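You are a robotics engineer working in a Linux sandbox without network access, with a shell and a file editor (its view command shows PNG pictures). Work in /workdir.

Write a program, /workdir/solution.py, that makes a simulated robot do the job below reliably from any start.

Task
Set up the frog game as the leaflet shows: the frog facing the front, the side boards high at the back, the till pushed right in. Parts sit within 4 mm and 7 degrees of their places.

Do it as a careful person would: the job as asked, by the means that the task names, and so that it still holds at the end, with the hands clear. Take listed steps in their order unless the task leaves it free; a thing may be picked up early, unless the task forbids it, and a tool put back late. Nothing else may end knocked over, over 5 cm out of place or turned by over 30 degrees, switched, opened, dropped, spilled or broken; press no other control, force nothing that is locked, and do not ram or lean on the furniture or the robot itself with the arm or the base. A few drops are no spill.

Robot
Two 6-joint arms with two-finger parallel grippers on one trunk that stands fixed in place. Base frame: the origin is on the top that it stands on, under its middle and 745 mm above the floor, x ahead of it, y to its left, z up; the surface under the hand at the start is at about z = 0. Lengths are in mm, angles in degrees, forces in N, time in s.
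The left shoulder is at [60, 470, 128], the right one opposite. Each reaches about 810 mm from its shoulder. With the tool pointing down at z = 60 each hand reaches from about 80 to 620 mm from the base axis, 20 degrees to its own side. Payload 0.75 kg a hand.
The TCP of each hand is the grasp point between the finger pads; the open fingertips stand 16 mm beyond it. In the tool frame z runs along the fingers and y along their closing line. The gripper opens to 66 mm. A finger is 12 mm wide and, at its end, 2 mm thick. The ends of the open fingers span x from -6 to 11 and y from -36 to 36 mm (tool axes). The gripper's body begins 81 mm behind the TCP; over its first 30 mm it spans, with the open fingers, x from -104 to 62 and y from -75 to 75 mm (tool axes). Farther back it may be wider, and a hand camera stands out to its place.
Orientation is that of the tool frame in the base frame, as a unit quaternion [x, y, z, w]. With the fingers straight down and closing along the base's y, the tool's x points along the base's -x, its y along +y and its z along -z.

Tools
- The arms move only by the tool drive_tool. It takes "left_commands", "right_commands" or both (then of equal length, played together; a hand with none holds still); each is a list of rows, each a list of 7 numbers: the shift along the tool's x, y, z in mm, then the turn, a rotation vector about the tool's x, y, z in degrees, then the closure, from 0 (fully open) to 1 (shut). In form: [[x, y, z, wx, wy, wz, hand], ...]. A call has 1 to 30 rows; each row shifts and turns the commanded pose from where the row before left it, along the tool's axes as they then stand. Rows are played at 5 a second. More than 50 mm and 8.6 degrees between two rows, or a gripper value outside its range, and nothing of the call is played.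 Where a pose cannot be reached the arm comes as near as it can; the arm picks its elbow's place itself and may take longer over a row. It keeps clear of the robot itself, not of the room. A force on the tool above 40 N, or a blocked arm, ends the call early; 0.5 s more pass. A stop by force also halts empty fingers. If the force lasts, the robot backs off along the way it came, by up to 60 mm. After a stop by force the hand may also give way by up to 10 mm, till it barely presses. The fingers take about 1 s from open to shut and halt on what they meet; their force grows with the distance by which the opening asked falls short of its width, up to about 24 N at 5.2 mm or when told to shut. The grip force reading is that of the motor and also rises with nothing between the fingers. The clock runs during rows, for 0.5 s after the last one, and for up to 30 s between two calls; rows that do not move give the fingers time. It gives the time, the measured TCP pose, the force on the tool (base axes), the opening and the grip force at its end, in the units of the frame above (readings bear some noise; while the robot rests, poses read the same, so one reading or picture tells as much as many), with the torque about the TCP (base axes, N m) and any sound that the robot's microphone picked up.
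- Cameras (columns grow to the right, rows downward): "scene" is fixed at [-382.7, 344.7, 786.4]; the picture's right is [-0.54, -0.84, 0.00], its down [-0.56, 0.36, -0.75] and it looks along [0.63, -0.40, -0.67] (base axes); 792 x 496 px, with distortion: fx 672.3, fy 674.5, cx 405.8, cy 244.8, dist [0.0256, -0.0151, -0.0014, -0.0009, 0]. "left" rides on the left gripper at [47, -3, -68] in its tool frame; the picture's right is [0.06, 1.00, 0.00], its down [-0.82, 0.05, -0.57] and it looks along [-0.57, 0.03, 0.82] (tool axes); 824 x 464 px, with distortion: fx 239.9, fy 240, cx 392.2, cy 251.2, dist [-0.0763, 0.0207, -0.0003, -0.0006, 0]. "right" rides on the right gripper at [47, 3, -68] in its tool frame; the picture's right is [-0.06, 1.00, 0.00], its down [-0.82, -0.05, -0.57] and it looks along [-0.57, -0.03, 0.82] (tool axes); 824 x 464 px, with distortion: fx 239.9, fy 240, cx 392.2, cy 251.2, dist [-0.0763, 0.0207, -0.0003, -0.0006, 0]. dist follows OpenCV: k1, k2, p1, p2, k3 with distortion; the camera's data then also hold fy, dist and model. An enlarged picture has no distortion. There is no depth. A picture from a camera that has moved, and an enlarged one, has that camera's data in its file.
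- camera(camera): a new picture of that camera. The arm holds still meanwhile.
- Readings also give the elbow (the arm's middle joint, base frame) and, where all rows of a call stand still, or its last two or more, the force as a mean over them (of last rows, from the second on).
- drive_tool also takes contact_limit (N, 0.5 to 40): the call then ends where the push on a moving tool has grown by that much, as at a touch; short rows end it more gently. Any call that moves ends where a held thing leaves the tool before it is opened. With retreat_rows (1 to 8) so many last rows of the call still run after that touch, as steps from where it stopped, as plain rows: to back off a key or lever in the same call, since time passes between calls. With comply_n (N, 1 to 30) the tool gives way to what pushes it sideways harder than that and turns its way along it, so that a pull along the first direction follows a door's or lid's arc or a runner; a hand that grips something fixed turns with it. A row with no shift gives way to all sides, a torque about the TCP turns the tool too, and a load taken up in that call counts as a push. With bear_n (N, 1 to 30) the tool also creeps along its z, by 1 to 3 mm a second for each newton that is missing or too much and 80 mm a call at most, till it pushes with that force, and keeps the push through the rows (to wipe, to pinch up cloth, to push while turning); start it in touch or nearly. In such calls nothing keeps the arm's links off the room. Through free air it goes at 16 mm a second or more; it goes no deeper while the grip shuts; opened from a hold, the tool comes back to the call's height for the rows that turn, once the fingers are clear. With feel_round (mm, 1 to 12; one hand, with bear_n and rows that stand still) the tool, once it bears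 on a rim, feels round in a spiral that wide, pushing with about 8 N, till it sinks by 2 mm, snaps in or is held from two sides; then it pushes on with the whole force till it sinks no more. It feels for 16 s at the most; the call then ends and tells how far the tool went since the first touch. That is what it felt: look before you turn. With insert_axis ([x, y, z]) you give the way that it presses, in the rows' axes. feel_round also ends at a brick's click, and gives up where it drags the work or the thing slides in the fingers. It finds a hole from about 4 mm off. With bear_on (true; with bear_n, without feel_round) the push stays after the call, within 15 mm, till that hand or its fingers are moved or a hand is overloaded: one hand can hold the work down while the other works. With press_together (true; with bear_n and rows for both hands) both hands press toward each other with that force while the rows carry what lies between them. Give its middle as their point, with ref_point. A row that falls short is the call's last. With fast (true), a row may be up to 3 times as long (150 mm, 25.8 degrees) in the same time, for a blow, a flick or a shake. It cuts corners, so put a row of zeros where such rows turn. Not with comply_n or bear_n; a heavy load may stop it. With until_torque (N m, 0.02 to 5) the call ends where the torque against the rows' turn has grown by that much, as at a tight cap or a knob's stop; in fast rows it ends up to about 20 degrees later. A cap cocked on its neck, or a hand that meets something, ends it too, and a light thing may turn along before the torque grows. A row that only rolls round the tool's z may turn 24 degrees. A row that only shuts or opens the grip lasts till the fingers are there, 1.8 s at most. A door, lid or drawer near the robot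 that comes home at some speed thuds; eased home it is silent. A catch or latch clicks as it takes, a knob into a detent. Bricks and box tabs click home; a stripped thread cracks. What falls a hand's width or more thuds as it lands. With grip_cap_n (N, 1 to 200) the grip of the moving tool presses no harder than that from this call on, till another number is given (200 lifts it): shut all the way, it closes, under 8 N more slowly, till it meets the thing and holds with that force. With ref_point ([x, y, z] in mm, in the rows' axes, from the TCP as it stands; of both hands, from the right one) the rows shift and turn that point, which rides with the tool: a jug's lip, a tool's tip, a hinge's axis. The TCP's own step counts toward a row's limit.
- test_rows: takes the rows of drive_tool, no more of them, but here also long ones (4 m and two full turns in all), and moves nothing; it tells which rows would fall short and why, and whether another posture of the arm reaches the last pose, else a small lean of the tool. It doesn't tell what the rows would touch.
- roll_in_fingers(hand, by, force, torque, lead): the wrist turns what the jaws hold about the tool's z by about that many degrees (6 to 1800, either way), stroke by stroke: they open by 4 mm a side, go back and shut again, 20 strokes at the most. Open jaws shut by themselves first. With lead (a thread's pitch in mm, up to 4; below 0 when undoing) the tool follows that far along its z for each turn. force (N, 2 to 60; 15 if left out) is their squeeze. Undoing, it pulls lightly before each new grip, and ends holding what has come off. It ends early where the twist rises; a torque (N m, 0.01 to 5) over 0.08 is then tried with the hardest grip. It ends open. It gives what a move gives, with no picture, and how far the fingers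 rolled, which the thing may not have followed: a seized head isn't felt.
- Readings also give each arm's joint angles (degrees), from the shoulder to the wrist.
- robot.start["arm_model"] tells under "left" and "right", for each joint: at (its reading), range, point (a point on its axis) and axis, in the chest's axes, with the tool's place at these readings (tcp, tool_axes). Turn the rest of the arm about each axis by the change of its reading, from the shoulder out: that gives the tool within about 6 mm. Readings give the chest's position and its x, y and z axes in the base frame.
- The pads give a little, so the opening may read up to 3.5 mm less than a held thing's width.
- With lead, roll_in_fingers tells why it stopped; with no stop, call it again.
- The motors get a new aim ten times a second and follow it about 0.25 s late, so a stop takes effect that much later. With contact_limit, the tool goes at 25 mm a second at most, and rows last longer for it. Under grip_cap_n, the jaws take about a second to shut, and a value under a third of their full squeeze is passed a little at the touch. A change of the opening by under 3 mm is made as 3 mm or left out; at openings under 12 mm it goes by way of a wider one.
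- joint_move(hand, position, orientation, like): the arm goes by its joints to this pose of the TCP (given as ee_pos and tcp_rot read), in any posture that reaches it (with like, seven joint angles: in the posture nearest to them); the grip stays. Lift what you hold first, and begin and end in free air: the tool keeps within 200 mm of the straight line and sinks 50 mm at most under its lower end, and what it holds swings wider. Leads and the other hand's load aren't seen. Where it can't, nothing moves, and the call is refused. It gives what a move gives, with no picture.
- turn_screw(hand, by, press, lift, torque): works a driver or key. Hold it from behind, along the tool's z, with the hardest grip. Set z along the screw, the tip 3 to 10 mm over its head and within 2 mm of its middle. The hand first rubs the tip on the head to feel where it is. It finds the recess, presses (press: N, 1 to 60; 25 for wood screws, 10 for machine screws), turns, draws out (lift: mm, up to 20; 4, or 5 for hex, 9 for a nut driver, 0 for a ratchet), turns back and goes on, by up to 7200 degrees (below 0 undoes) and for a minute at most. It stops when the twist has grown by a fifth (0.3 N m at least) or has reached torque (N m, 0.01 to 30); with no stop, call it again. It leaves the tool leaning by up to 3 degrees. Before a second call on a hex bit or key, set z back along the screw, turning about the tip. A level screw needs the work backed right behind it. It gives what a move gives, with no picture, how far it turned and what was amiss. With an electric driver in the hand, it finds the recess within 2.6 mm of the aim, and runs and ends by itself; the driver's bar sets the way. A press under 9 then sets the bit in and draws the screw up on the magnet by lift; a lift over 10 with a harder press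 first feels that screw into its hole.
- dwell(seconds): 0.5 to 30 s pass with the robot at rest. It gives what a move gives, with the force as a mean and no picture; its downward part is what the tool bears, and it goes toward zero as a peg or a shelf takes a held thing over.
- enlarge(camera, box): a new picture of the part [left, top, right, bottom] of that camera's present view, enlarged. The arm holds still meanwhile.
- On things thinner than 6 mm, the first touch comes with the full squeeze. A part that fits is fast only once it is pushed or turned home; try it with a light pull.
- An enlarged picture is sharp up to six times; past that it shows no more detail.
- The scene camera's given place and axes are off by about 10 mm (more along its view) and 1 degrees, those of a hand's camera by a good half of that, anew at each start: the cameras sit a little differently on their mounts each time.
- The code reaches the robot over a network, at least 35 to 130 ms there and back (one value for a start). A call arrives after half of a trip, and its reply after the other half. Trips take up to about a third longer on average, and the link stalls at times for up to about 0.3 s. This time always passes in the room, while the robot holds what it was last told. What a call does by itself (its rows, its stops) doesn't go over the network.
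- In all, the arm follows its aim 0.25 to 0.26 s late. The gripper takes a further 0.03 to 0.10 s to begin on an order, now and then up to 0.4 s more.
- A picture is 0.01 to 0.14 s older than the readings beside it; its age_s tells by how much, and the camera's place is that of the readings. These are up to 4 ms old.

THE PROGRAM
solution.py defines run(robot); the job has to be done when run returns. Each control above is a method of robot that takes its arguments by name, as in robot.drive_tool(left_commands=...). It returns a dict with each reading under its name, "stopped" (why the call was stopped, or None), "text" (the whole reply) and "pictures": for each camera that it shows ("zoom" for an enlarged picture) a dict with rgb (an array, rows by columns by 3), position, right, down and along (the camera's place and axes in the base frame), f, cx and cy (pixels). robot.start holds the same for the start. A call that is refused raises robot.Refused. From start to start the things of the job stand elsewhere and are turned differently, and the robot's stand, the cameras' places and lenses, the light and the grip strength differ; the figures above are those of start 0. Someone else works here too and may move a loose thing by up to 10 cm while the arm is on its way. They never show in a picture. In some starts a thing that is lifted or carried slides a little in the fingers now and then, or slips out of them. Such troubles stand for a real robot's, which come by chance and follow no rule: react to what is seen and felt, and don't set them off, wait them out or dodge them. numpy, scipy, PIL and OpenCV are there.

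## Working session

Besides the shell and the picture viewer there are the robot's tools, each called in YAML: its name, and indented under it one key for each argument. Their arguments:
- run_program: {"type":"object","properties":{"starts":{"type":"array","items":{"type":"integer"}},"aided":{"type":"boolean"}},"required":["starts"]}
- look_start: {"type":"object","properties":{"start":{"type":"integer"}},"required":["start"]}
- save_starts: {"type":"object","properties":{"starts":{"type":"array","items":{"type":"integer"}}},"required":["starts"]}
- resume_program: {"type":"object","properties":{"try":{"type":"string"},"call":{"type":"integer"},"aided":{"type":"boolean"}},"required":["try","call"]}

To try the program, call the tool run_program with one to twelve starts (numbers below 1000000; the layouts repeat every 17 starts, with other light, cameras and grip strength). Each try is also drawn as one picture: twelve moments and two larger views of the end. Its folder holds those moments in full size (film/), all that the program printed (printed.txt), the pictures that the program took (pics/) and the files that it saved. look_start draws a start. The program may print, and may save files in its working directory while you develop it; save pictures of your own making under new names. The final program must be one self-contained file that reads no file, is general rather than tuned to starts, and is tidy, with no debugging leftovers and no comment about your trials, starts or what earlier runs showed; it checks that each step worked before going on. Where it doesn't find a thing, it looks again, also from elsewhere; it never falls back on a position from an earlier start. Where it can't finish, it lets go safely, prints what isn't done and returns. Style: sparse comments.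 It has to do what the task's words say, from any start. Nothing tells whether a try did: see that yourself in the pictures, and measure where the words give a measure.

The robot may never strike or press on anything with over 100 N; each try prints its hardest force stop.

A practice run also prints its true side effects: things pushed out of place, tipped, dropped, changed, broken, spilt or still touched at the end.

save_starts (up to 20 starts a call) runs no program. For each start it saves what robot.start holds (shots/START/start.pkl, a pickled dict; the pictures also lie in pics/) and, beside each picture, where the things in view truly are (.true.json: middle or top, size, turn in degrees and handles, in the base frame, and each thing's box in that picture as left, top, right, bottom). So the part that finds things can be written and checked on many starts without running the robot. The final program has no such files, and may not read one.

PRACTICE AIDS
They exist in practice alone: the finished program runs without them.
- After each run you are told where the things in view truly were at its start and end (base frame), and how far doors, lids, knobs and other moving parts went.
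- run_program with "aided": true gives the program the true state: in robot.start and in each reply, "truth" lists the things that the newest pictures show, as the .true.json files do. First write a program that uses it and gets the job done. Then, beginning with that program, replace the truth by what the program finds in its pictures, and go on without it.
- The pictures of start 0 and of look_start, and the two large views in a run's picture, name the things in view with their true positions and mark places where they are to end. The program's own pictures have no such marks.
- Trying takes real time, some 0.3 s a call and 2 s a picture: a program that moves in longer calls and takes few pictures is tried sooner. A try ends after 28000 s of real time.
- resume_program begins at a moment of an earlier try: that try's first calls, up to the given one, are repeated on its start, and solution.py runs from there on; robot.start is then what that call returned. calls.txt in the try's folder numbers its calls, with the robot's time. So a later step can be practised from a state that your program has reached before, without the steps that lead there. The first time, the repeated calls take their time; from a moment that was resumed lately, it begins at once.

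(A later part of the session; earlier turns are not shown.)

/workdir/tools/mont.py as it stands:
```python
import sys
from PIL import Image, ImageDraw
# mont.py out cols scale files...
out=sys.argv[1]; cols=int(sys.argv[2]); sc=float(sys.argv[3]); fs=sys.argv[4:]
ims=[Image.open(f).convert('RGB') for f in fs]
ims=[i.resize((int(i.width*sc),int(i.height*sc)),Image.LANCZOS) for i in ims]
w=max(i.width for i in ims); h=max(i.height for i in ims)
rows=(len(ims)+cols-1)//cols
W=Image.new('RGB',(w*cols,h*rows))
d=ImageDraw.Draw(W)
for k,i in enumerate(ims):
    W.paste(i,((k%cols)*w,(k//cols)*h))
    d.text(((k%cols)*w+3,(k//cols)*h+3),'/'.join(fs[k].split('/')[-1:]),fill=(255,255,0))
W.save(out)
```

run_program:
  starts: [15]

```text
start 15: the program ran to its end; ended at 80 s after 97 calls; force stops 0; side effects: none; picture: runs/003_start15/film.png
truly, at the start (base frame, mm): frog game cabinet middle [221.0, -15.0, 48.0], turned -78.0 degrees; arched back board middle [398.0, 210.0, 66.0], turned -10.0 degrees; sloping side board middle [412.0, 293.0, 46.0], turned -10.0 degrees; little bridge middle [364.0, -390.0, 19.0], turned -92.0 degrees; sloping side board middle [405.0, 252.0, 46.0], turned -10.0 degrees; little bridge middle [414.0, -350.0, 19.0], turned -117.0 degrees; brass frog middle [411.0, -238.0, 29.0], turned -67.0 degrees; paddle wheel middle [296.0, -460.0, 15.0], turned 10.0 degrees; token till middle [241.0, -300.0, 21.0], turned -116.0 degrees; board rest middle [405.0, 252.0, 12.0], turned -100.0 degrees; game leaflet middle [578.0, -434.0, 133.0], turned -93.0 degrees
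truly, at the end (base frame, mm): frog game cabinet middle [221.0, -15.0, 48.0], turned -78.0 degrees; arched back board middle [398.0, 210.0, 66.0], turned -10.0 degrees; sloping side board middle [412.0, 293.0, 46.0], turned -10.0 degrees; little bridge middle [364.0, -390.0, 19.0], turned -92.0 degrees; sloping side board middle [405.0, 252.0, 46.0], turned -10.0 degrees; little bridge middle [414.0, -350.0, 19.0], turned -117.0 degrees; brass frog middle [411.0, -238.0, 29.0], turned -67.0 degrees; paddle wheel middle [296.0, -460.0, 15.0], turned 10.0 degrees; token till middle [241.0, -300.0, 21.0], turned -116.0 degrees; board rest middle [405.0, 252.0, 12.0], turned -100.0 degrees; game leaflet middle [578.0, -434.0, 133.0], turned -93.0 degrees; brass polish tin middle [615.0, 470.0, 55.0], turned -80.0 degrees
.7 -7.8] [-0.96  0.36  0.06] F [-2.8, -4.9, -4.4] None [62.4, 34.7, 0.0, 44.4, -0.1, 101.9, 50.4] []
 right t 46.3 err [-0.2  0.8 -6.5] [-0.85  0.37  0.06] F [1.1, 3.0, -0.4] None [62.4, 34.7, 0.0, 44.4, -0.1, 101.9, 50.4] []
 right t 47.3 err [ 0.1  1.2 -5.4] [-0.72  0.27  0.06] F [3.6, 6.6, 3.1] None [62.4, 34.7, 0.0, 44.4, -0.1, 101.7, 50.4] []
 right t 48.4 err [ 0.5  2.1 -5.3] [-0.59  0.17  0.05] F [5.7, 13.2, 5.8] None [62.4, 34.7, 0.0, 44.6, -0.1, 101.4, 50.4] []
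 right t 49.5 err [ 0.6  1.9 -6.1] [-0.72  0.27  0.06] F [6.6, 13.6, 5.6] None [62.4, 34.7, 0.0, 45.0, -0.1, 101.1, 50.4] []
 right t 50.5 err [ 0.6  1.9 -6.9] [-0.83  0.26  0.06] F [7.8, 14.5, 4.7] None [62.4, 34.7, 0.0, 45.3, -0.1, 100.8, 50.4] []
 right t 51.6 err [ 0.3  1.7 -8.1] [-0.83  0.26 -0.05] F [8.3, 15.3, 4.9] None [62.4, 34.7, 0.0, 45.8, -0.1, 100.5, 50.4] []
 right t 52.6 err [ 0.3  1.6 -7. ] [-0.83  0.26 -0.05] F [4.1, 7.7, 2.6] None [62.4, 34.6, 0.0, 45.8, -0.1, 100.5, 50.4] []
 right t 54.5 err [ 1.4  1.6 -7. ] [-0.77 -0.28  0.03] F [2.1, 5.8, -1.3] None [66.3, 34.6, 0.0, 47.8, 16.6, 109.4, 58.4] []
 right t 56.8 err [ 1.8  1.5 -7.9] [-1.07 -0.09 -0.27] F [5.4, 13.9, 2.1] None [69.4, 31.6, 0.0, 64.6, 16.5, 95.5, 57.7] []
 right t 59.4 err [1.1 0.  1.6] [-0.02 -0.43 -0.44] F [-9.8, -15.7, -5.2] None [59.4, 49.6, 0.0, 30.3, 15.6, 112.9, 52.2] []
 right t 62.2 err [ 1.2  1.6 -4. ] [-0.62 -0.04 -0.35] F [5.4, 9.2, 0.7] None [60.8, 14.9, 0.0, 88.5, 14.7, 90.6, 47.6] []
 right t 64.8 err [-1.8 -0.4  2.7] [ 0.09 -0.19 -0.36] F [-7.8, -9.2, -2.7] None [50.6, 28.7, 0.0, 65.5, 12.6, 101.1, 39.7] []
 right t 67.7 err [ 0.1  2.2 -0.6] [0.   0.23 0.11] F [6.6, 5.5, 1.8] None [41.4, -5.1, 0.0, 111.1, 0.1, 74.1, 41.2] []
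 right t 69.7 err [-4.3 -0.8  0.8] [0.   0.23 0.  ] F [-6.7, -3.5, -0.3] None [34.5, 13.4, 0.0, 97.2, 0.2, 69.7, 34.4] []
 right t 72.0 err [ 0.1  2.8 -2.3] [0.23 0.46 0.  ] F [8.8, 3.0, -0.3] None [17.6, 3.2, 0.0, 116.1, 0.5, 61.2, 17.3] []
 right t 74.3 err [ 0.6  3.5 -0.5] [ 0.69  0.11 -0.11] F [7.4, 1.4, -0.5] None [2.7, -13.8, 0.0, 137.0, 0.8, 56.8, 2.3] []
 right t 76.9 err [-1.9 -1.4  0.1] [ 0.51 -0.11  0.2 ] F [-4.6, -2.9, -2.6] None [35.9, -13.6, 0.0, 128.7, 9.7, 69.6, 57.8] []
 right t 79.5 err [-1.7 -0.8 -3.5] [-0.11  0.46 -0.34] F [0.8, -0.2, -4.4] None [43.1, -20.6, 0.0, 117.1, 0.3, 84.0, 43.3] []
right hand would fall short: row 1 (row 1: the arm would meet the robot's body; short by 21.0 mm and 0.0 degrees; no clear posture reaches the last pose from here)
```

```bash
cd /workdir; head -90 runs/003_start15/printed.txt | cut -c1-170; ls runs/003_start15/pics/*.png | xargs -n1 basename | tr '\n' ' '
```

```text
/workdir/runs/003_start15 True
 right t 1.2 err [ 0.1 -0.1  0.1] [0. 0. 0.] F [-3.1, -5.1, -2.5] None [52.6, 20.5, 0.0, 60.5, 0.1, 99.9, 52.2] []
t: 1.2
left_ee_pos: [326.6, 133.6, 273.9]
left_tcp_rot: [0.003, 1.0, 0.006, -0.005]
left_contact_force: [-1.7, 3.7, -3.9]
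left_mean force: [-2.47, 3.03, -2.92]
left_moment: [-0.17, -0.11, -0.04]
left_width: 65.9
left_finger_force: 0.0
left_joint angles: [51.6, 16.4, 0.0, 59.1, 0.1, 105.4, 51.3]
left_elbow: [148.0, 359.1, 398.9]
right_ee_pos: [335.4, -109.1, 235.4]
right_tcp_rot: [-0.004, 1.0, -0.005, -0.005]
right_contact_force: [-3.1, -5.1, -2.5]
right_mean force: [-2.86, -3.99, -2.79]
right_moment: [0.17, -0.06, 0.0]
right_width: 65.9
right_finger_force: 0.0
right_joint angles: [52.6, 20.5, 0.0, 60.5, 0.1, 99.9, 52.2]
right_elbow: [157.9, -342.0, 387.9]
right joints allow a turn about the tool's z of: [120.0, -220.0]
chest position: [0.0, -0.1, 127.8]
chest axes: [[1.0, 0.0, 0.0], [0.0, 1.0, 0.0], [0.0, 0.0, 1.0]]
 right t 2.5 err [ 0.1 -0.1  0.1] [0. 0. 0.] F [-3.0, -3.7, -2.2] None [52.6, 20.5, 0.0, 60.5, 0.1, 99.9, 52.2] []
 right t 3.7 err [0.1 0.  0.2] [0. 0. 0.] F [-2.8, -3.8, -2.3] None [52.6, 20.5, 0.0, 60.4, 0.1, 99.9, 52.2] []
 left t 6.1 err [ 0.4 -0.9 -1.6] [ 0.23  0.69 -0.11] F [6.6, -2.6, 3.6] None [32.2, -6.8, 0.0, 92.0, 0.2, 95.6, 32.1] []
 right t 7.9 err [-0.1 -0.3  1.7] [ 0.25 -0.2  -0.07] F [-7.6, -13.8, -6.2] None [62.2, 34.5, 0.0, 44.0, -0.1, 101.2, 50.2] []
 right t 9.3 err [-0.1 -0.2  1.8] [ 0.25 -0.2  -0.07] F [-7.2, -12.2, -5.9] None [62.2, 34.5, 0.0, 43.9, -0.1, 101.2, 50.2] []
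 right t 10.5 err [ 0.  -0.1  1.9] [ 0.25 -0.2  -0.07] F [-6.1, -10.3, -4.9] None [62.2, 34.6, 0.0, 43.9, -0.1, 101.3, 50.2] []
 right t 11.6 err [-0.9  0.1  1.8] [ 0.25 -0.2   0.05] F [-7.2, -13.3, -6.0] None [62.2, 34.7, 0.0, 43.6, -0.1, 101.4, 50.2] []
 right t 12.6 err [-1.7  0.3  1.4] [ 0.25 -0.2   0.05] F [-7.7, -14.1, -6.0] None [62.2, 34.8, 0.0, 43.5, -0.1, 101.5, 50.2] []
 right t 13.7 err [-1.6 -0.3  1.7] [ 0.25 -0.2   0.05] F [-7.5, -12.1, -4.8] None [62.1, 34.8, 0.0, 43.4, -0.1, 101.5, 50.0] []
 right t 14.7 err [-0.6 -0.1  1.2] [ 0.14 -0.22  0.05] F [-8.2, -13.8, -5.9] None [61.9, 35.2, 0.0, 42.9, -0.1, 101.7, 49.9] []
 right t 15.7 err [-1.5  0.   1.3] [ 0.14 -0.22  0.05] F [-6.3, -13.0, -4.6] None [61.9, 35.2, 0.0, 42.8, -0.1, 101.7, 49.9] []
 right t 16.8 err [-0.5  0.   1.3] [ 0.24 -0.09 -0.07] F [-6.4, -11.2, -5.7] None [61.9, 35.2, 0.0, 42.8, -0.1, 101.8, 49.9] []
 right t 17.8 err [0.6 0.1 1.3] [ 0.24 -0.09 -0.07] F [-3.5, -7.2, -2.4] None [61.9, 35.3, 0.0, 42.7, -0.1, 101.8, 49.9] []
 right t 18.9 err [1.6 0.1 1.3] [ 0.24 -0.09 -0.07] F [-0.4, 0.7, 0.8] None [61.9, 35.3, 0.0, 42.7, -0.1, 101.8, 49.9] []
 right t 19.9 err [ 2.1  0.  -0.4] [ 0.01 -0.11 -0.07] F [3.5, 4.7, 2.4] None [61.9, 35.3, 0.0, 43.0, -0.1, 101.6, 49.9] []
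 right t 20.9 err [ 2.6  0.2 -0.5] [ 0.01 -0.11 -0.07] F [2.4, 5.1, 1.7] None [62.0, 35.3, 0.0, 43.0, 0.0, 101.6, 49.9] []
 right t 22.0 err [ 2.3  0.7 -2.8] [-0.23 -0.02  0.05] F [4.9, 10.0, 4.9] None [62.1, 35.3, 0.0, 43.5, 0.0, 101.4, 50.1] []
 right t 23.0 err [ 3.3  0.7 -2.9] [-0.23 -0.02  0.05] F [4.9, 8.8, 3.8] None [62.1, 35.3, 0.0, 43.5, 0.0, 101.4, 50.1] []
 right t 24.1 err [ 2.7  1.1 -4.6] [-0.35  0.08  0.05] F [6.2, 9.8, 2.9] None [62.3, 35.3, 0.0, 43.9, 0.0, 101.2, 50.3] []
 right t 25.1 err [ 2.1  0.5 -4.5] [-0.35  0.08  0.05] F [0.8, 0.4, -0.3] None [62.4, 35.2, 0.0, 43.9, 0.0, 101.2, 50.3] []
 right t 26.1 err [ 1.7 -0.6 -3.7] [-0.35  0.08  0.05] F [-4.1, -8.3, -5.2] None [62.4, 35.2, 0.0, 43.8, 0.0, 101.3, 50.4] []
 right t 27.2 err [ 2.  -0.9 -0.9] [ 0.01 -0.11  0.05] F [-4.6, -9.5, -4.6] None [62.4, 35.2, 0.0, 43.3, 0.0, 101.5, 50.4] []
 right t 28.2 err [ 0.9 -1.1  1.3] [ 0.14 -0.22  0.05] F [-7.2, -13.4, -6.2] None [62.6, 35.2, 0.0, 42.8, 0.0, 101.8, 50.5] []
 right t 29.3 err [ 1.  -2.   1.4] [ 0.14 -0.22  0.05] F [-7.3, -13.3, -6.4] None [62.6, 35.3, 0.0, 42.7, 0.0, 101.8, 50.5] []
 right t 30.4 err [ 1.  -0.8  1.4] [ 0.25 -0.2   0.06] F [-7.3, -13.9, -5.5] None [62.6, 35.3, 0.0, 42.6, 0.0, 101.8, 50.5] []
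 right t 31.4 err [1.  0.2 1.4] [ 0.25 -0.2   0.06] F [1.2, 1.0, 1.8] None [62.6, 35.3, 0.0, 42.6, 0.0, 101.8, 50.5] []
 right t 32.5 err [ 0.9  0.8 -1.5] [-0.1  -0.13 -0.07] F [4.7, 10.0, 4.4] None [62.6, 35.4, 0.0, 43.1, 0.0, 101.6, 50.5] []
 right t 33.5 err [ 0.7  1.6 -3.9] [-0.24  0.09  0.05] F [5.2, 12.0, 4.0] None [62.6, 35.4, 0.0, 43.5, 0.0, 101.4, 50.5] []
 right t 34.6 err [ 0.5  2.6 -4.8] [-0.35  0.08  0.05] F [6.9, 13.4, 4.4] None [62.6, 35.3, 0.0, 43.8, 0.0, 101.2, 50.5] []
 right t 35.6 err [ 0.1  2.7 -7. ] [-0.72  0.27  0.05] F [5.5, 11.4, 2.9] None [62.6, 35.3, 0.0, 44.2, 0.0, 101.2, 50.5] []
 right t 36.8 err [ 0.1  3.4 -7.1] [-0.72  0.27  0.05] F [7.2, 15.3, 4.2] None [62.6, 35.3, 0.0, 44.3, 0.0, 101.2, 50.5] []
 right t 37.9 err [-0.1  2.5 -9.6] [-0.96  0.36  0.06] F [9.1, 16.6, 5.2] None [62.5, 35.0, 0.0, 45.4, 0.0, 100.7, 50.4] []
 right t 38.9 err [ -0.1   2.4 -10.4] [-0.96  0.36  0.06] F [5.0, 10.9, 1.5] None [62.5, 34.9, 0.0, 45.4, 0.0, 100.7, 50.4] []
 right t 40.0 err [-0.2  1.8 -9.7] [-1.09  0.46  0.06] F [-2.3, -1.5, -5.4] None [62.5, 34.9, 0.0, 45.2, -0.1, 101.1, 50.4] []
 right t 41.0 err [  0.1   1.7 -10.2] [-0.96  0.36  0.06] F [0.8, 2.9, -2.2] None [62.4, 34.9, 0.0, 45.1, -0.1, 101.1, 50.4] []
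 right t 42.1 err [-0.1  1.2 -9.1] [-0.96  0.36  0.06] F [-2.5, -3.2, -4.8] None [62.4, 34.8, 0.0, 44.8, -0.1, 101.5, 50.4] []
 right t 43.1 err [-0.1  1.2 -9.7] [-0.96  0.36  0.06] F [0.6, 0.8, -2.4] None [62.4, 34.8, 0.0, 44.7, -0.1, 101.5, 50.4] []
 right t 44.2 err [-0.4  0.7 -9.4] [-0.96  0.36  0.06] F [-1.6, -3.9, -4.7] None [62.4, 34.8, 0.0, 44.5, -0.1, 101.9, 50.4] []
 right t 45.2 err [-0.2  0.7 -7.8] [-0.96  0.36  0.06] F [-2.8, -4.9, -4.4] None [62.4, 34.7, 0.0, 44.4, -0.1, 101.9, 50.4] []
 right t 46.3 err [-0.2  0.8 -6.5] [-0.85  0.37  0.06] F [1.1, 3.0, -0.4] None [62.4, 34.7, 0.0, 44.4, -0.1, 101.9, 50.4] []
 right t 47.3 err [ 0.1  1.2 -5.4] [-0.72  0.27  0.06] F [3.6, 6.6, 3.1] None [62.4, 34.7, 0.0, 44.4, -0.1, 101.7, 50.4] []
 right t 48.4 err [ 0.5  2.1 -5.3] [-0.59  0.17  0.05] F [5.7, 13.2, 5.8] None [62.4, 34.7, 0.0, 44.6, -0.1, 101.4, 50.4] []
 right t 49.5 err [ 0.6  1.9 -6.1] [-0.72  0.27  0.06] F [6.6, 13.6, 5.6] None [62.4, 34.7, 0.0, 45.0, -0.1, 101.1, 50.4] []
 right t 50.5 err [ 0.6  1.9 -6.9] [-0.83  0.26  0.06] F [7.8, 14.5, 4.7] None [62.4, 34.7, 0.0, 45.3, -0.1, 100.8, 50.4] []
 right t 51.6 err [ 0.3  1.7 -8.1] [-0.83  0.26 -0.05] F [8.3, 15.3, 4.9] None [62.4, 34.7, 0.0, 45.8, -0.1, 100.5, 50.4] []
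 right t 52.6 err [ 0.3  1.6 -7. ] [-0.83  0.26 -0.05] F [4.1, 7.7, 2.6] None [62.4, 34.6, 0.0, 45.8, -0.1, 100.5, 50.4] []
 right t 54.5 err [ 1.4  1.6 -7. ] [-0.77 -0.28  0.03] F [2.1, 5.8, -1.3] None [66.3, 34.6, 0.0, 47.8, 16.6, 109.4, 58.4] []
 right t 56.8 err [ 1.8  1.5 -7.9] [-1.07 -0.09 -0.27] F [5.4, 13.9, 2.1] None [69.4, 31.6, 0.0, 64.6, 16.5, 95.5, 57.7] []
 right t 59.4 err [1.1 0.  1.6] [-0.02 -0.43 -0.44] F [-9.8, -15.7, -5.2] None [59.4, 49.6, 0.0, 30.3, 15.6, 112.9, 52.2] []
 right t 62.2 err [ 1.2  1.6 -4. ] [-0.62 -0.04 -0.35] F [5.4, 9.2, 0.7] None [60.8, 14.9, 0.0, 88.5, 14.7, 90.6, 47.6] []
 right t 64.8 err [-1.8 -0.4  2.7] [ 0.09 -0.19 -0.36] F [-7.8, -9.2, -2.7] None [50.6, 28.7, 0.0, 65.5, 12.6, 101.1, 39.7] []
 right t 67.7 err [ 0.1  2.2 -0.6] [0.   0.23 0.11] F [6.6, 5.5, 1.8] None [41.4, -5.1, 0.0, 111.1, 0.1, 74.1, 41.2] []
 right t 69.7 err [-4.3 -0.8  0.8] [0.   0.23 0.  ] F [-6.7, -3.5, -0.3] None [34.5, 13.4, 0.0, 97.2, 0.2, 69.7, 34.4] []
 right t 72.0 err [ 0.1  2.8 -2.3] [0.23 0.46 0.  ] F [8.8, 3.0, -0.3] None [17.6, 3.2, 0.0, 116.1, 0.5, 61.2, 17.3] []
 right t 74.3 err [ 0.6  3.5 -0.5] [ 0.69  0.11 -0.11] F [7.4, 1.4, -0.5] None [2.7, -13.8, 0.0, 137.0, 0.8, 56.8, 2.3] []
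 right t 76.9 err [-1.9 -1.4  0.1] [ 0.51 -0.11  0.2 ] F [-4.6, -2.9, -2.6] None [35.9, -13.6, 0.0, 128.7, 9.7, 69.6, 57.8] []
 right t 79.5 err [-1.7 -0.8 -3.5] [-0.11  0.46 -0.34] F [0.8, -0.2, -4.4] None [43.1, -20.6, 0.0, 117.1, 0.3, 84.0, 43.3] []
right hand would fall short: row 1 (row 1: the arm would meet the robot's body; short by 21.0 mm and 0.0 degrees; no clear posture reaches the last pose from here)
000_left.png 000_right.png 000_scene.png 007_right.png 060_right.png 061_zoom.png 062_zoom.png 063_zoom.png 064_zoom.png 066_right.png 067_zoom.png 068_zoom.png 069_zoom.png 070_zoom.png 072_right.png 074_zoom.png 075_zoom.png 076_zoom.png 077_zoom.png 079_right.png 080_zoom.png 081_zoom.png 082_zoom.png 083_zoom.png 086_right.png 087_zoom.png 088_zoom.png 089_zoom.png 090_zoom.png 092_right.png 094_right.png 096_zoom.png 098_right.png 099_zoom.png 101_right.png 102_zoom.png 105_right.png 106_zoom.png 107_zoom.png 108_zoom.png 109_zoom.png 
```

```bash
cd /workdir/runs/003_start15/pics; python3 /workdir/tools/mont.py /tmp/a.png 2 1 060_right.png 066_right.png 072_right.png 079_right.png 086_right.png 092_right.png;  python3 /workdir/tools/mont.py /tmp/b.png 2 1 094_right.png 096_zoom.png 098_right.png 099_zoom.png 101_right.png 102_zoom.png 105_right.png 108_zoom.png
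```

```text
(no output)
```

View /tmp/a.png

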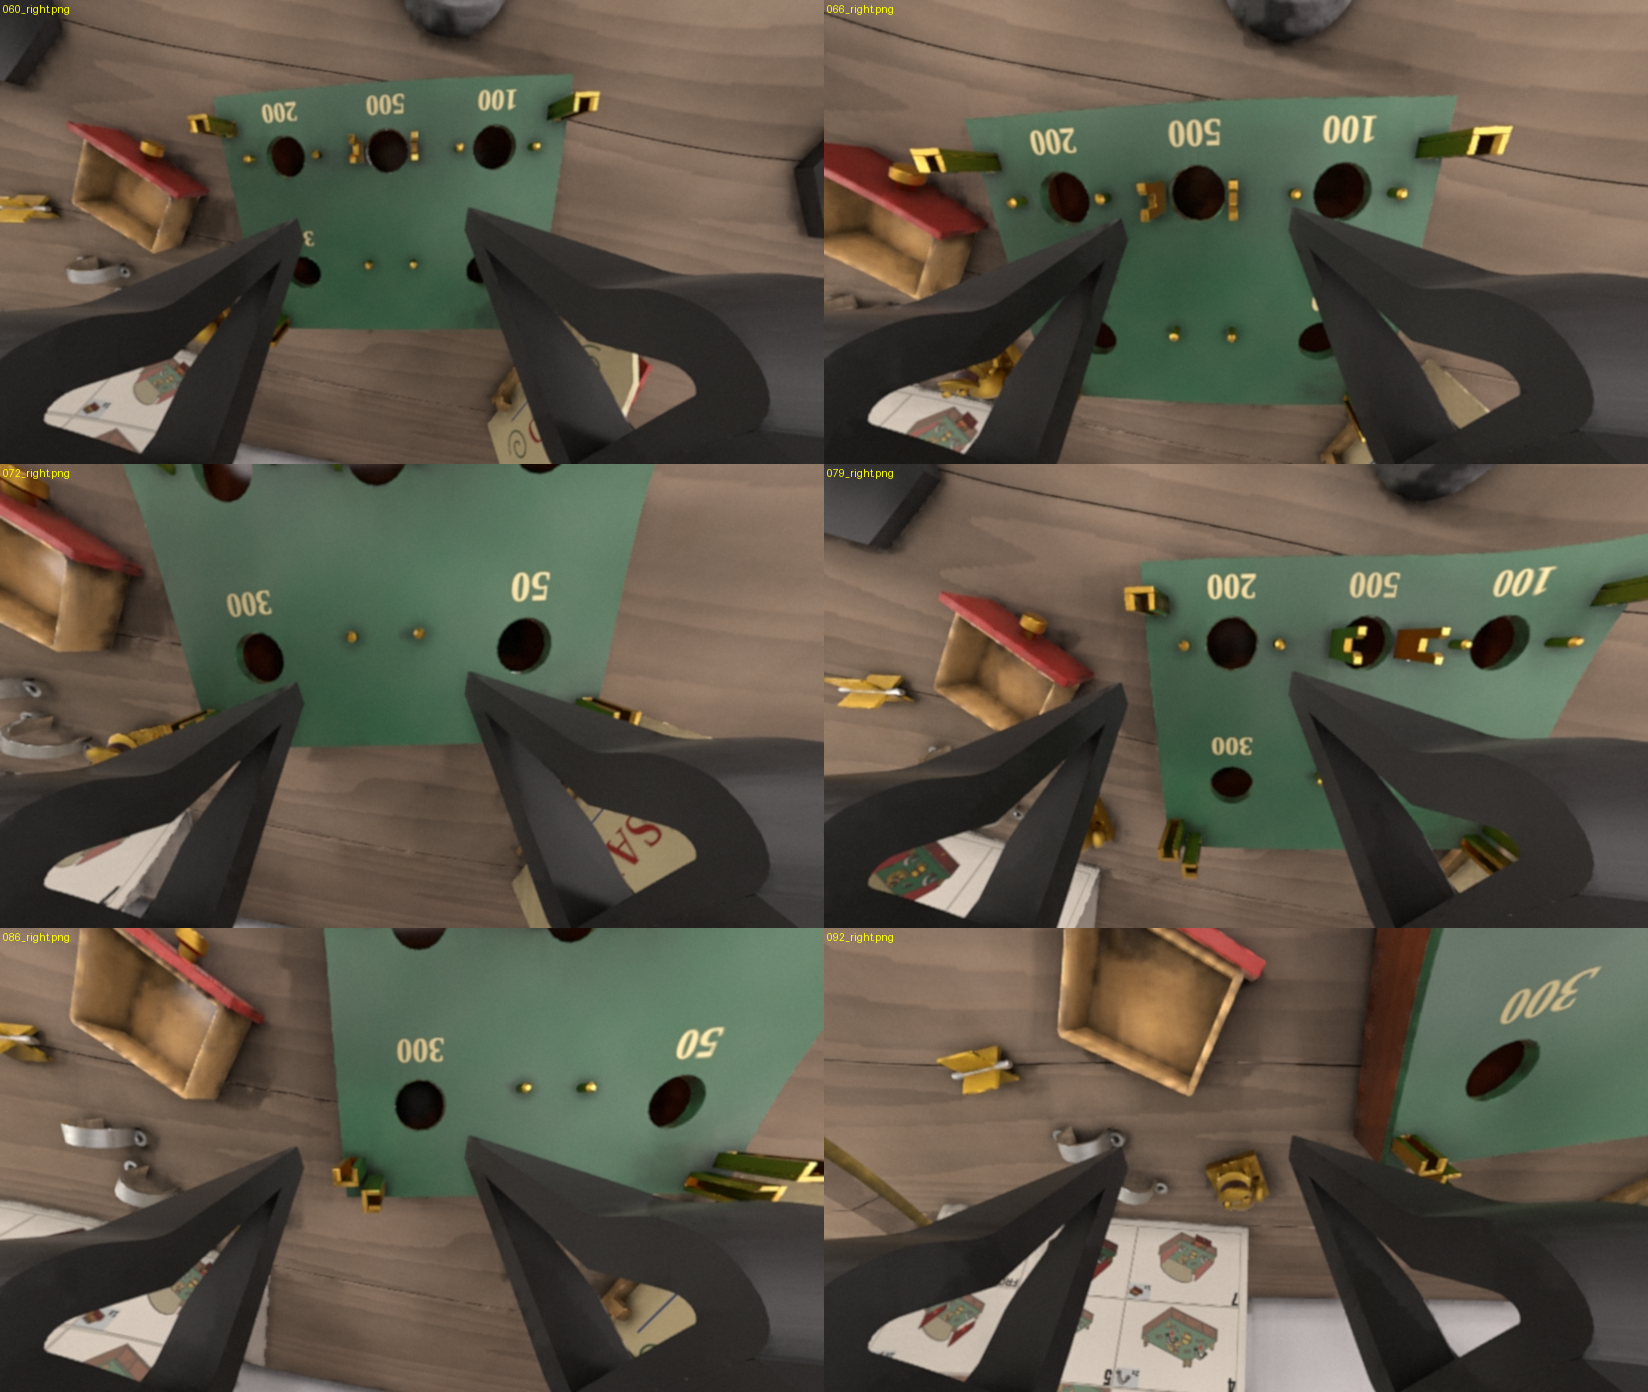

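View /tmp/b.png

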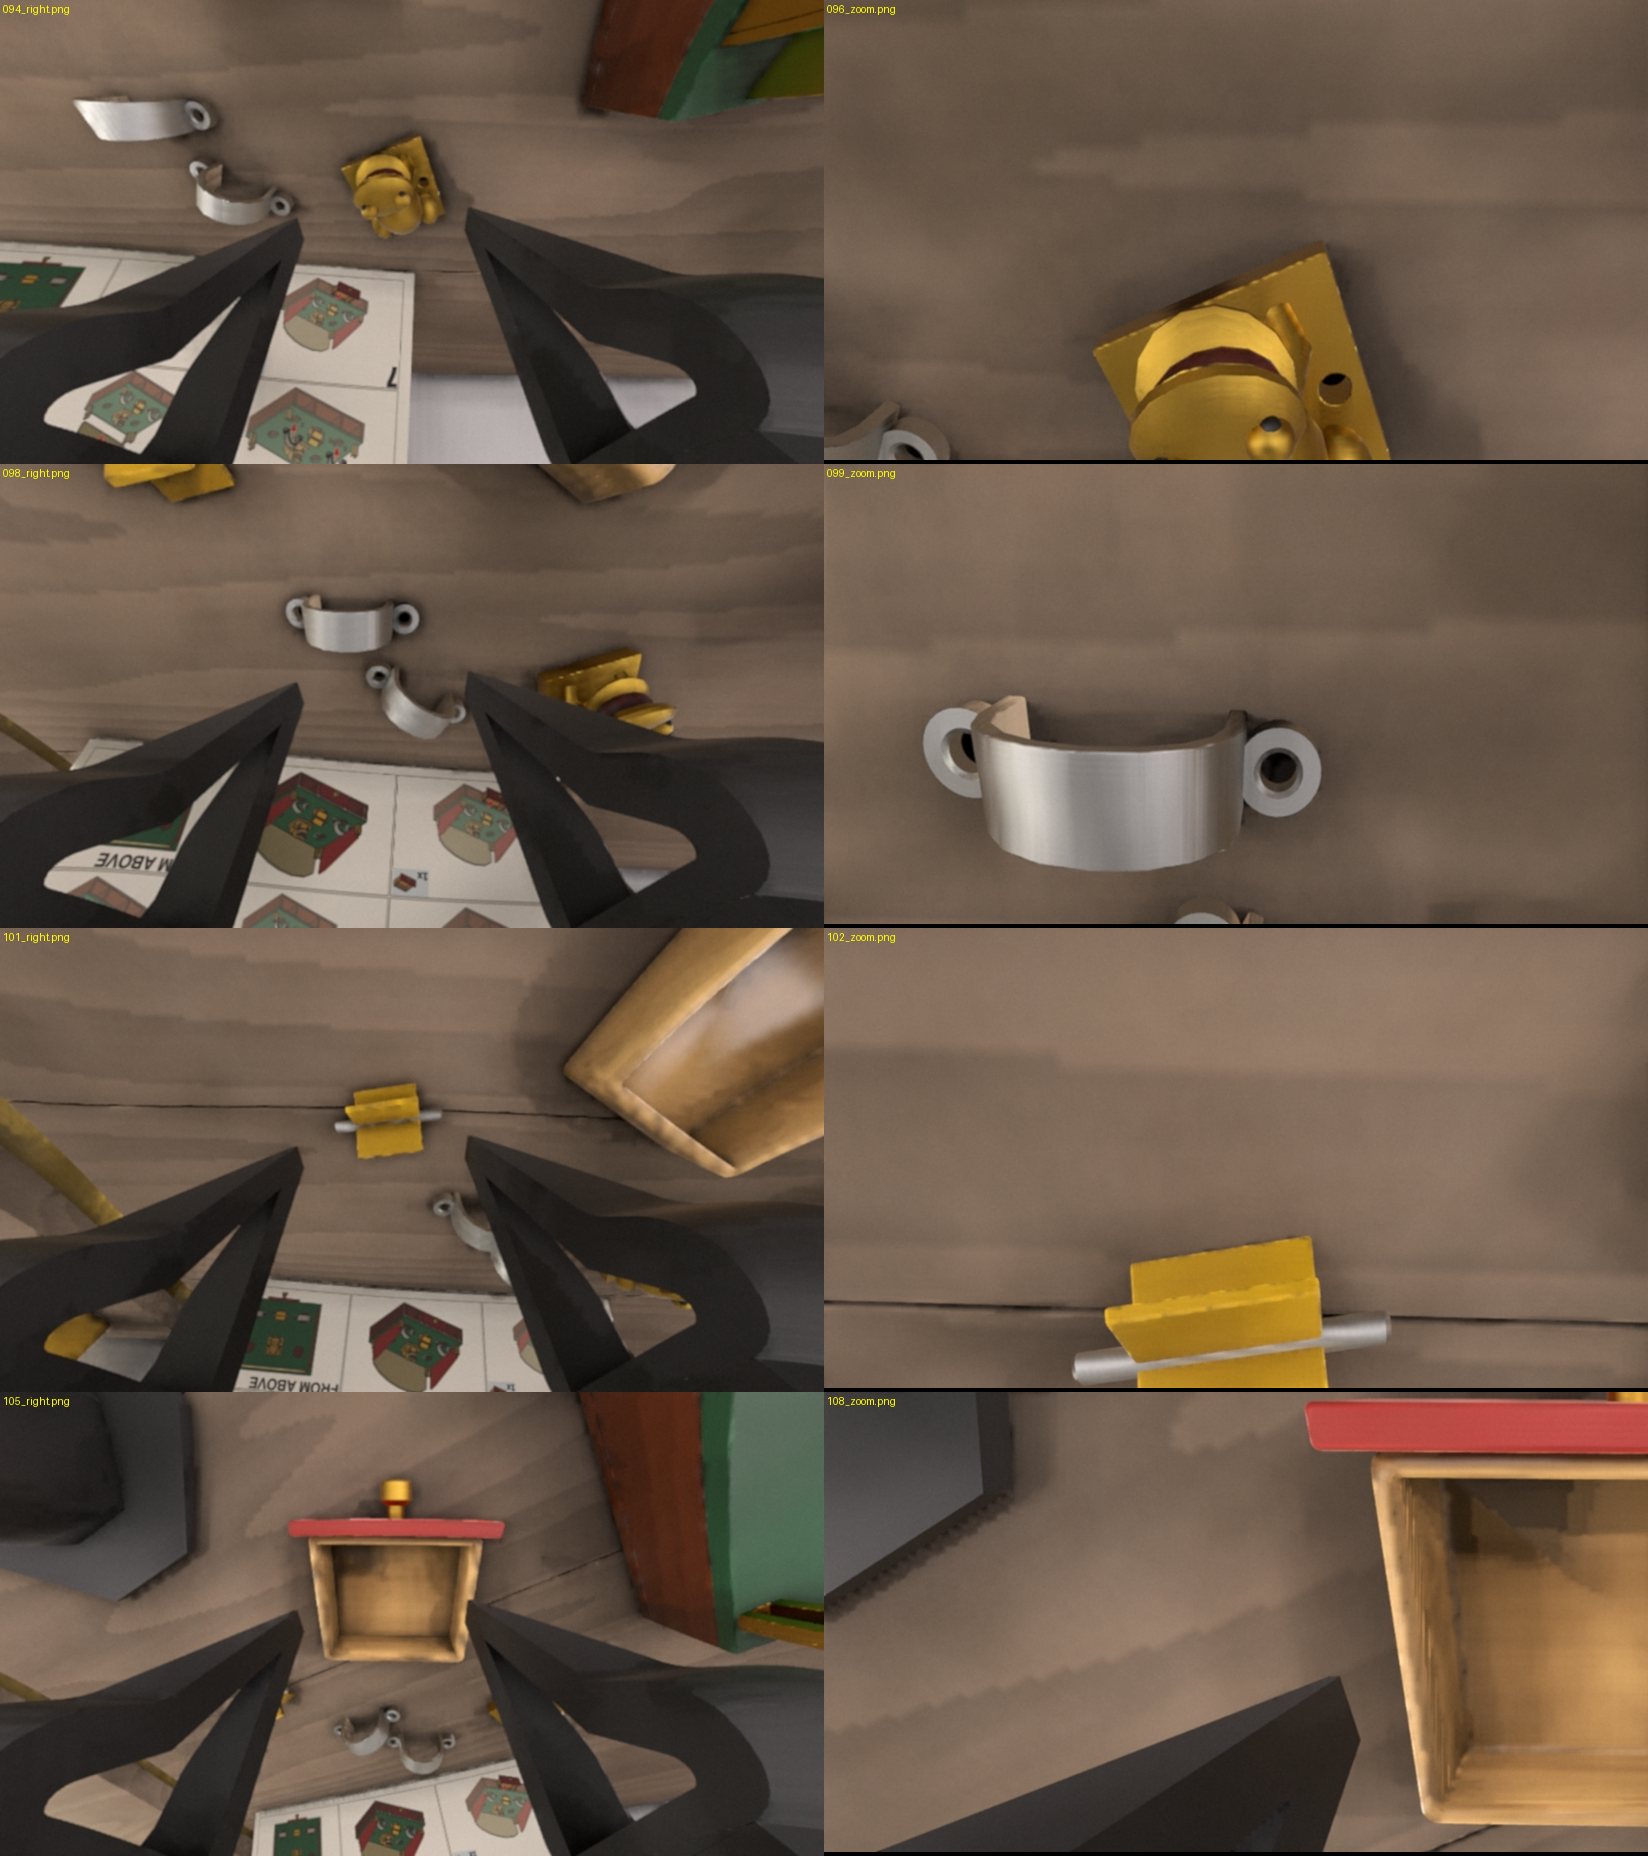

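```bash
cd /workdir; mkdir -p dev; cat > dev/ex.py <<'E'
import numpy as np, pickle, os, sys
from scipy.spatial.transform import Rotation as Rot
np.set_printoptions(suppress=True,precision=2,linewidth=200)
def pose(r,h):
    return np.array(r[h+'_ee_pos'],float), Rot.from_quat(r[h+'_tcp_rot']).as_matrix()
def Rz(a): return Rot.from_euler('z',a,degrees=True).as_matrix()
def down(yaw,pitch=0,roll=0):
    return Rz(yaw)@Rot.from_euler('y',pitch,degrees=True).as_matrix()@Rot.from_euler('x',roll,degrees=True).as_matrix()@np.diag([-1.,1,-1])
class X:
    def __init__(s,robot):
        s.robot=robot; s.r=robot.start
        s.cmd={h:pose(robot.start,h) for h in ('left','right')}
        s.grip={'left':0,'right':0}; s.log=[]; s.shots=[]
    def rep(s,h,tag=''):
        r=s.r; p,R=pose(r,h)
        print(tag,h,'t',r['t'],'p',p,'err',np.round(p-s.cmd[h][0],1),np.round(Rot.from_matrix(R@s.cmd[h][1].T).as_rotvec(degrees=True),2),'F',r[h+'_contact_force'],'w',r[h+'_width'],r['stopped'])
    def rows(s,h,p,R,step=30):
        p0,R0=s.cmd[h]; p=np.array(p,float)
        w=Rot.from_matrix(R0.T@R).as_rotvec(degrees=True)
        n=int(max(1,np.ceil(np.linalg.norm(p-p0)/step),np.ceil(np.linalg.norm(w)/8)))
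        rows=[]; Rk=R0
        for k in range(n):
            rows.append(list(Rk.T@(p-p0)/n)+list(w/n)+[s.grip[h]])
            Rk=Rk@Rot.from_rotvec(w/n,degrees=True).as_matrix()
        s.cmd[h]=(p,R)
        return rows
    def play(s,h,rows,quiet=False,**kw):
        s.r=s.robot.drive_tool(**{h+'_commands':[[float(x) for x in r] for r in rows]},**kw)
        s.log.append((h,s.cmd[h],{k:v for k,v in s.r.items() if k!='pictures'}))
        if not quiet: s.rep(h)
        if s.r['stopped']: print(s.r['text'].split('\nt:')[0][:400])
    def go(s,h,p,R,extra=1,step=30,quiet=False,**kw):
        s.play(h,s.rows(h,p,R,step)+[[0]*6+[s.grip[h]]]*extra,quiet,**kw)
    def shot(s,h,boxes=(),tag=''):
        r=s.robot.camera(camera=h); s.shots.append((tag,h,r['pictures'][h],{k:v for k,v in s.r.items() if k!='pictures'},r.get('truth')))
        for b in boxes:
            z=s.robot.enlarge(camera=h,box=b); s.shots.append((tag+'z',h,z['pictures']['zoom'],None,None))
        return r
    def save(s):
        pickle.dump({'log':s.log,'shots':s.shots,'start':s.robot.start},open('data.pkl','wb'))
E
cat > solution.py <<'E'
import sys; sys.path.insert(0,'/workdir/dev')
from ex import *
def run(robot):
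    x=X(robot)
    T={t['name']:t for t in robot.start['truth']}
    c=T['frog game cabinet']; Rc=Rz(c['yaw']); pc=np.array([*c['centre'][:2],0]); yw=c['yaw']+90
    W=lambda *p: pc+Rc@np.array(p,float)
    x.go('left',[330,350,260],down(0))
    x.go('right',[300,-300,260],down(0))
    x.shot('scene',[[230,170,440,350]],'cab')
    b=T['board rest']; Rb=Rz(b['yaw']); pb=np.array([*b['centre'][:2],0]); yb=b['yaw']+90
    B=lambda *p: pb+Rb@np.array(p,float)
    for p,R in [(B(0,-30,230),down(yb,25)),(B(0,0,170),down(yb,20)),(B(-60,0,200),down(yb-90,0)),(B(-150,0,160),down(yb-90,-10)),(B(60,0,200),down(yb,0)),(B(140,0,200),down(yb+80,0))]:
        x.go('left',p,R); x.shot('left',tag='rack')
    x.go('left',[330,350,260],down(0))
    for p,R in [(W(0,-10,170),down(yw,25)),(W(120,-60,130),down(yw,25)),(W(120,100,130),down(yw,25)),(W(140,-150,60),down(yw+35,-20))]:
        if p[2]<100: x.go('right',p+[0,0,100],R)
        x.go('right',p,R); x.shot('right',[[250,60,530,218],[250,180,530,338]],tag='cab')
    x.go('right',p+[0,0,100],R)
    x.grip['right']=1
    x.go('right',W(85,45,150),down(yw)); x.shot('right',tag='closed')
    x.go('right',W(85,45,90),down(yw),step=10); x.shot('right',tag='closed')
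    x.go('right',W(85,45,60),down(yw),step=10,contact_limit=10); x.shot('right',tag='closed')
    for k in range(1,9):
        x.go('right',W(85,45+10*k,60),down(yw),step=5)
        if x.r['stopped']: break
    x.shot('right',tag='closed')
    p,R=x.cmd['right']
    x.go('right',p-Rc@[0,12,0],R); x.go('right',p-Rc@[0,12,-100],R)
    x.save()
E
```

```text
(no output)
```

run_program:
  starts: [6]
  aided: true

```text
start 6: the program ran to its end; ended at 54 s after 52 calls; force stops 0; side effects: none; picture: runs/004_start6/film.png
truly, at the start (base frame, mm): frog game cabinet middle [225.0, 16.0, 48.0], turned -82.0 degrees; arched back board middle [306.0, 236.0, 66.0], turned -10.0 degrees; sloping side board middle [320.0, 319.0, 46.0], turned -10.0 degrees; little bridge middle [235.0, -341.0, 19.0], turned -90.0 degrees; sloping side board middle [313.0, 277.0, 46.0], turned -10.0 degrees; little bridge middle [301.0, -348.0, 19.0], turned -63.0 degrees; brass frog middle [319.0, -244.0, 29.0], turned -99.0 degrees; paddle wheel middle [158.0, -340.0, 15.0], turned -15.0 degrees; token till middle [103.0, -226.0, 21.0], turned -83.0 degrees; board rest middle [313.0, 277.0, 12.0], turned -100.0 degrees; game leaflet middle [475.0, -392.0, 133.0], turned -90.0 degrees; brass polish tin middle [515.0, 520.0, 55.0], turned -80.0 degrees
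truly, at the end (base frame, mm): frog game cabinet middle [254.0, 24.0, 48.0], turned -73.0 degrees; arched back board middle [306.0, 236.0, 66.0], turned -10.0 degrees; sloping side board middle [320.0, 319.0, 46.0], turned -10.0 degrees; little bridge middle [235.0, -341.0, 19.0], turned -90.0 degrees; sloping side board middle [313.0, 277.0, 46.0], turned -10.0 degrees; little bridge middle [301.0, -348.0, 19.0], turned -63.0 degrees; brass frog middle [319.0, -244.0, 29.0], turned -99.0 degrees; paddle wheel middle [158.0, -340.0, 15.0], turned -15.0 degrees; token till middle [103.0, -226.0, 21.0], turned -83.0 degrees; board rest middle [313.0, 277.0, 12.0], turned -100.0 degrees; brass polish tin middle [515.0, 520.0, 55.0], turned -80.0 degrees; game leaflet middle [475.0, -392.0, 133.0], turned -90.0 degrees
5 423.8 161.4] err [ 1.5 -0.9  1.4] [-0.32 -0.7  -0.12] F [1.1, -0.8, 3.7] w 66.1 None
 left t 15.1 p [301.5 222.  201.1] err [-1.1  4.1  1.1] [-0.03 -0.34  0.02] F [-4.7, 5.7, -3.5] w 66.1 None
 left t 18.1 p [287.7 140.9 199.8] err [-1.   1.8 -0.2] [ 0.01 -0.41  0.05] F [-4.8, 6.3, -4.8] w 66.1 None
 left t 20.8 p [332.  348.9 255.7] err [ 2.  -1.1 -4.3] [0.11 0.34 0.  ] F [5.1, -2.8, -1.0] w 66.1 None
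 right t 24.0 p [217.   13.6 169. ] err [ 1.9 -1.  -1. ] [-0.29 -0.49  0.06] F [-6.2, -13.9, -3.8] w 66.1 None
 right t 26.0 p [ 183.8 -109.8  125.1] err [ 1.5  1.4 -4.9] [-1.02  0.3   0.21] F [5.4, 8.0, -0.2] w 66.1 None
 right t 28.2 p [339.6 -90.8 133.5] err [-1.1 -1.9  3.5] [ 0.13 -0.1  -0.04] F [-8.6, -8.9, -1.3] w 66.1 None
 right t 31.1 p [  97.5 -145.1  157.4] err [ 1.6 -1.6 -2.6] [-0.42 -0.49  0.17] F [-0.6, 6.5, 1.8] w 66.1 None
 right t 32.6 p [  98.3 -143.1   63.9] err [2.4 0.4 3.9] [ 0.27 -0.58  0.03] F [-1.2, 0.9, 3.8] w 66.1 None
 right t 34.5 p [  97.7 -147.6  154.2] err [ 1.8 -4.1 -5.8] [-0.94 -0.81  0.28] F [-1.0, 2.0, -3.8] w 66.1 None
 right t 36.6 p [280.9 -62.  151.2] err [-0.5 -0.1  1.2] [ 0.02 -0.34  0.38] F [-4.4, -7.9, -2.5] w 0.0 None
 right t 38.7 p [282.6 -62.   94.9] err [ 1.2 -0.1  4.9] [ 0.48 -0.31  0.26] F [0.6, 0.7, 3.2] w 0.0 None
 right t 40.7 p [282.9 -61.5  65. ] err [1.5 0.4 5. ] [ 0.48 -0.31  0.26] F [0.1, 0.1, 4.1] w 0.0 None
 right t 42.0 p [291.5 -61.8  60.4] err [ 0.2 -1.3  0.4] [ 0.13 -0.22  0.26] F [-4.8, -7.0, 0.5] w 0.0 None
 right t 43.2 p [296.9 -60.   61.8] err [-4.3 -0.9  1.8] [-0.01  0.11  0.26] F [-6.4, -8.0, -0.4] w 0.0 None
 right t 44.5 p [298.9 -55.2  62. ] err [-12.2   2.5   2. ] [-0.5   0.54  0.6 ] F [-12.6, -13.6, 4.6] w 0.0 None
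 right t 45.7 p [302.6 -51.2  61.9] err [-18.4   5.1   1.9] [-0.51  0.77  1.76] F [-13.0, -13.6, 3.1] w 0.0 None
 right t 46.9 p [308.7 -47.6  61.7] err [-22.2   7.4   1.7] [-0.52  0.88  2.44] F [-13.2, -11.8, 3.7] w 0.0 None
 right t 48.3 p [317.9 -43.5  61.5] err [-22.9  10.1   1.5] [-0.29  0.9   2.44] F [-13.2, -11.2, 2.3] w 0.0 None
 right t 49.5 p [324.5 -40.6  61.6] err [-26.2  11.6   1.6] [-0.19  1.02  2.91] F [-14.6, -10.6, 3.8] w 0.0 None
 right t 50.8 p [333.6 -38.2  61.9] err [-27.   12.6   1.9] [-0.19  1.02  2.67] F [-15.1, -10.2, 1.8] w 0.0 None
 right t 51.9 p [334.  -41.8  59.7] err [-14.7  10.6  -0.3] [0.08 0.47 2.1 ] F [0.4, 9.4, 3.3] w 0.0 None
 right t 53.5 p [345.8 -53.4 144.1] err [ -2.9  -1.  -15.9] [-1.21  0.83  0.03] F [0.7, 1.0, -4.8] w 0.0 None
```

```bash
cd /workdir; cat > tools/shots.py <<'E'
import sys,pickle,numpy as np
from PIL import Image, ImageDraw
# shots.py data.pkl out cols scale idx...
d=pickle.load(open(sys.argv[1],'rb'))['shots']
if len(sys.argv)==2:
    print([(i,s[0],s[1]) for i,s in enumerate(d)]); sys.exit()
cols=int(sys.argv[3]); sc=float(sys.argv[4]); idx=[int(a) for a in sys.argv[5:]]
ims=[Image.fromarray(d[i][2]['rgb']) for i in idx]
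ims=[i.resize((int(i.width*sc),int(i.height*sc)),Image.LANCZOS) for i in ims]
w=max(i.width for i in ims); h=max(i.height for i in ims)
W=Image.new('RGB',(w*cols,h*((len(ims)+cols-1)//cols))); D=ImageDraw.Draw(W)
for k,i in enumerate(ims):
    W.paste(i,((k%cols)*w,(k//cols)*h)); D.text(((k%cols)*w+3,(k//cols)*h+3),f'{idx[k]} {d[idx[k]][0]}',fill=(255,255,0))
W.save(sys.argv[2])
E
python3 tools/shots.py runs/004_start6/data.pkl; python3 tools/shots.py runs/004_start6/data.pkl /tmp/a.png 2 1 1 3 4 5 7 17 20 22
```

```text
[(0, 'cab', 'scene'), (1, 'cabz', 'scene'), (2, 'rack', 'left'), (3, 'rack', 'left'), (4, 'rack', 'left'), (5, 'rack', 'left'), (6, 'rack', 'left'), (7, 'rack', 'left'), (8, 'cab', 'right'), (9, 'cabz', 'right'), (10, 'cabz', 'right'), (11, 'cab', 'right'), (12, 'cabz', 'right'), (13, 'cabz', 'right'), (14, 'cab', 'right'), (15, 'cabz', 'right'), (16, 'cabz', 'right'), (17, 'cab', 'right'), (18, 'cabz', 'right'), (19, 'cabz', 'right'), (20, 'closed', 'right'), (21, 'closed', 'right'), (22, 'closed', 'right'), (23, 'closed', 'right')]
```

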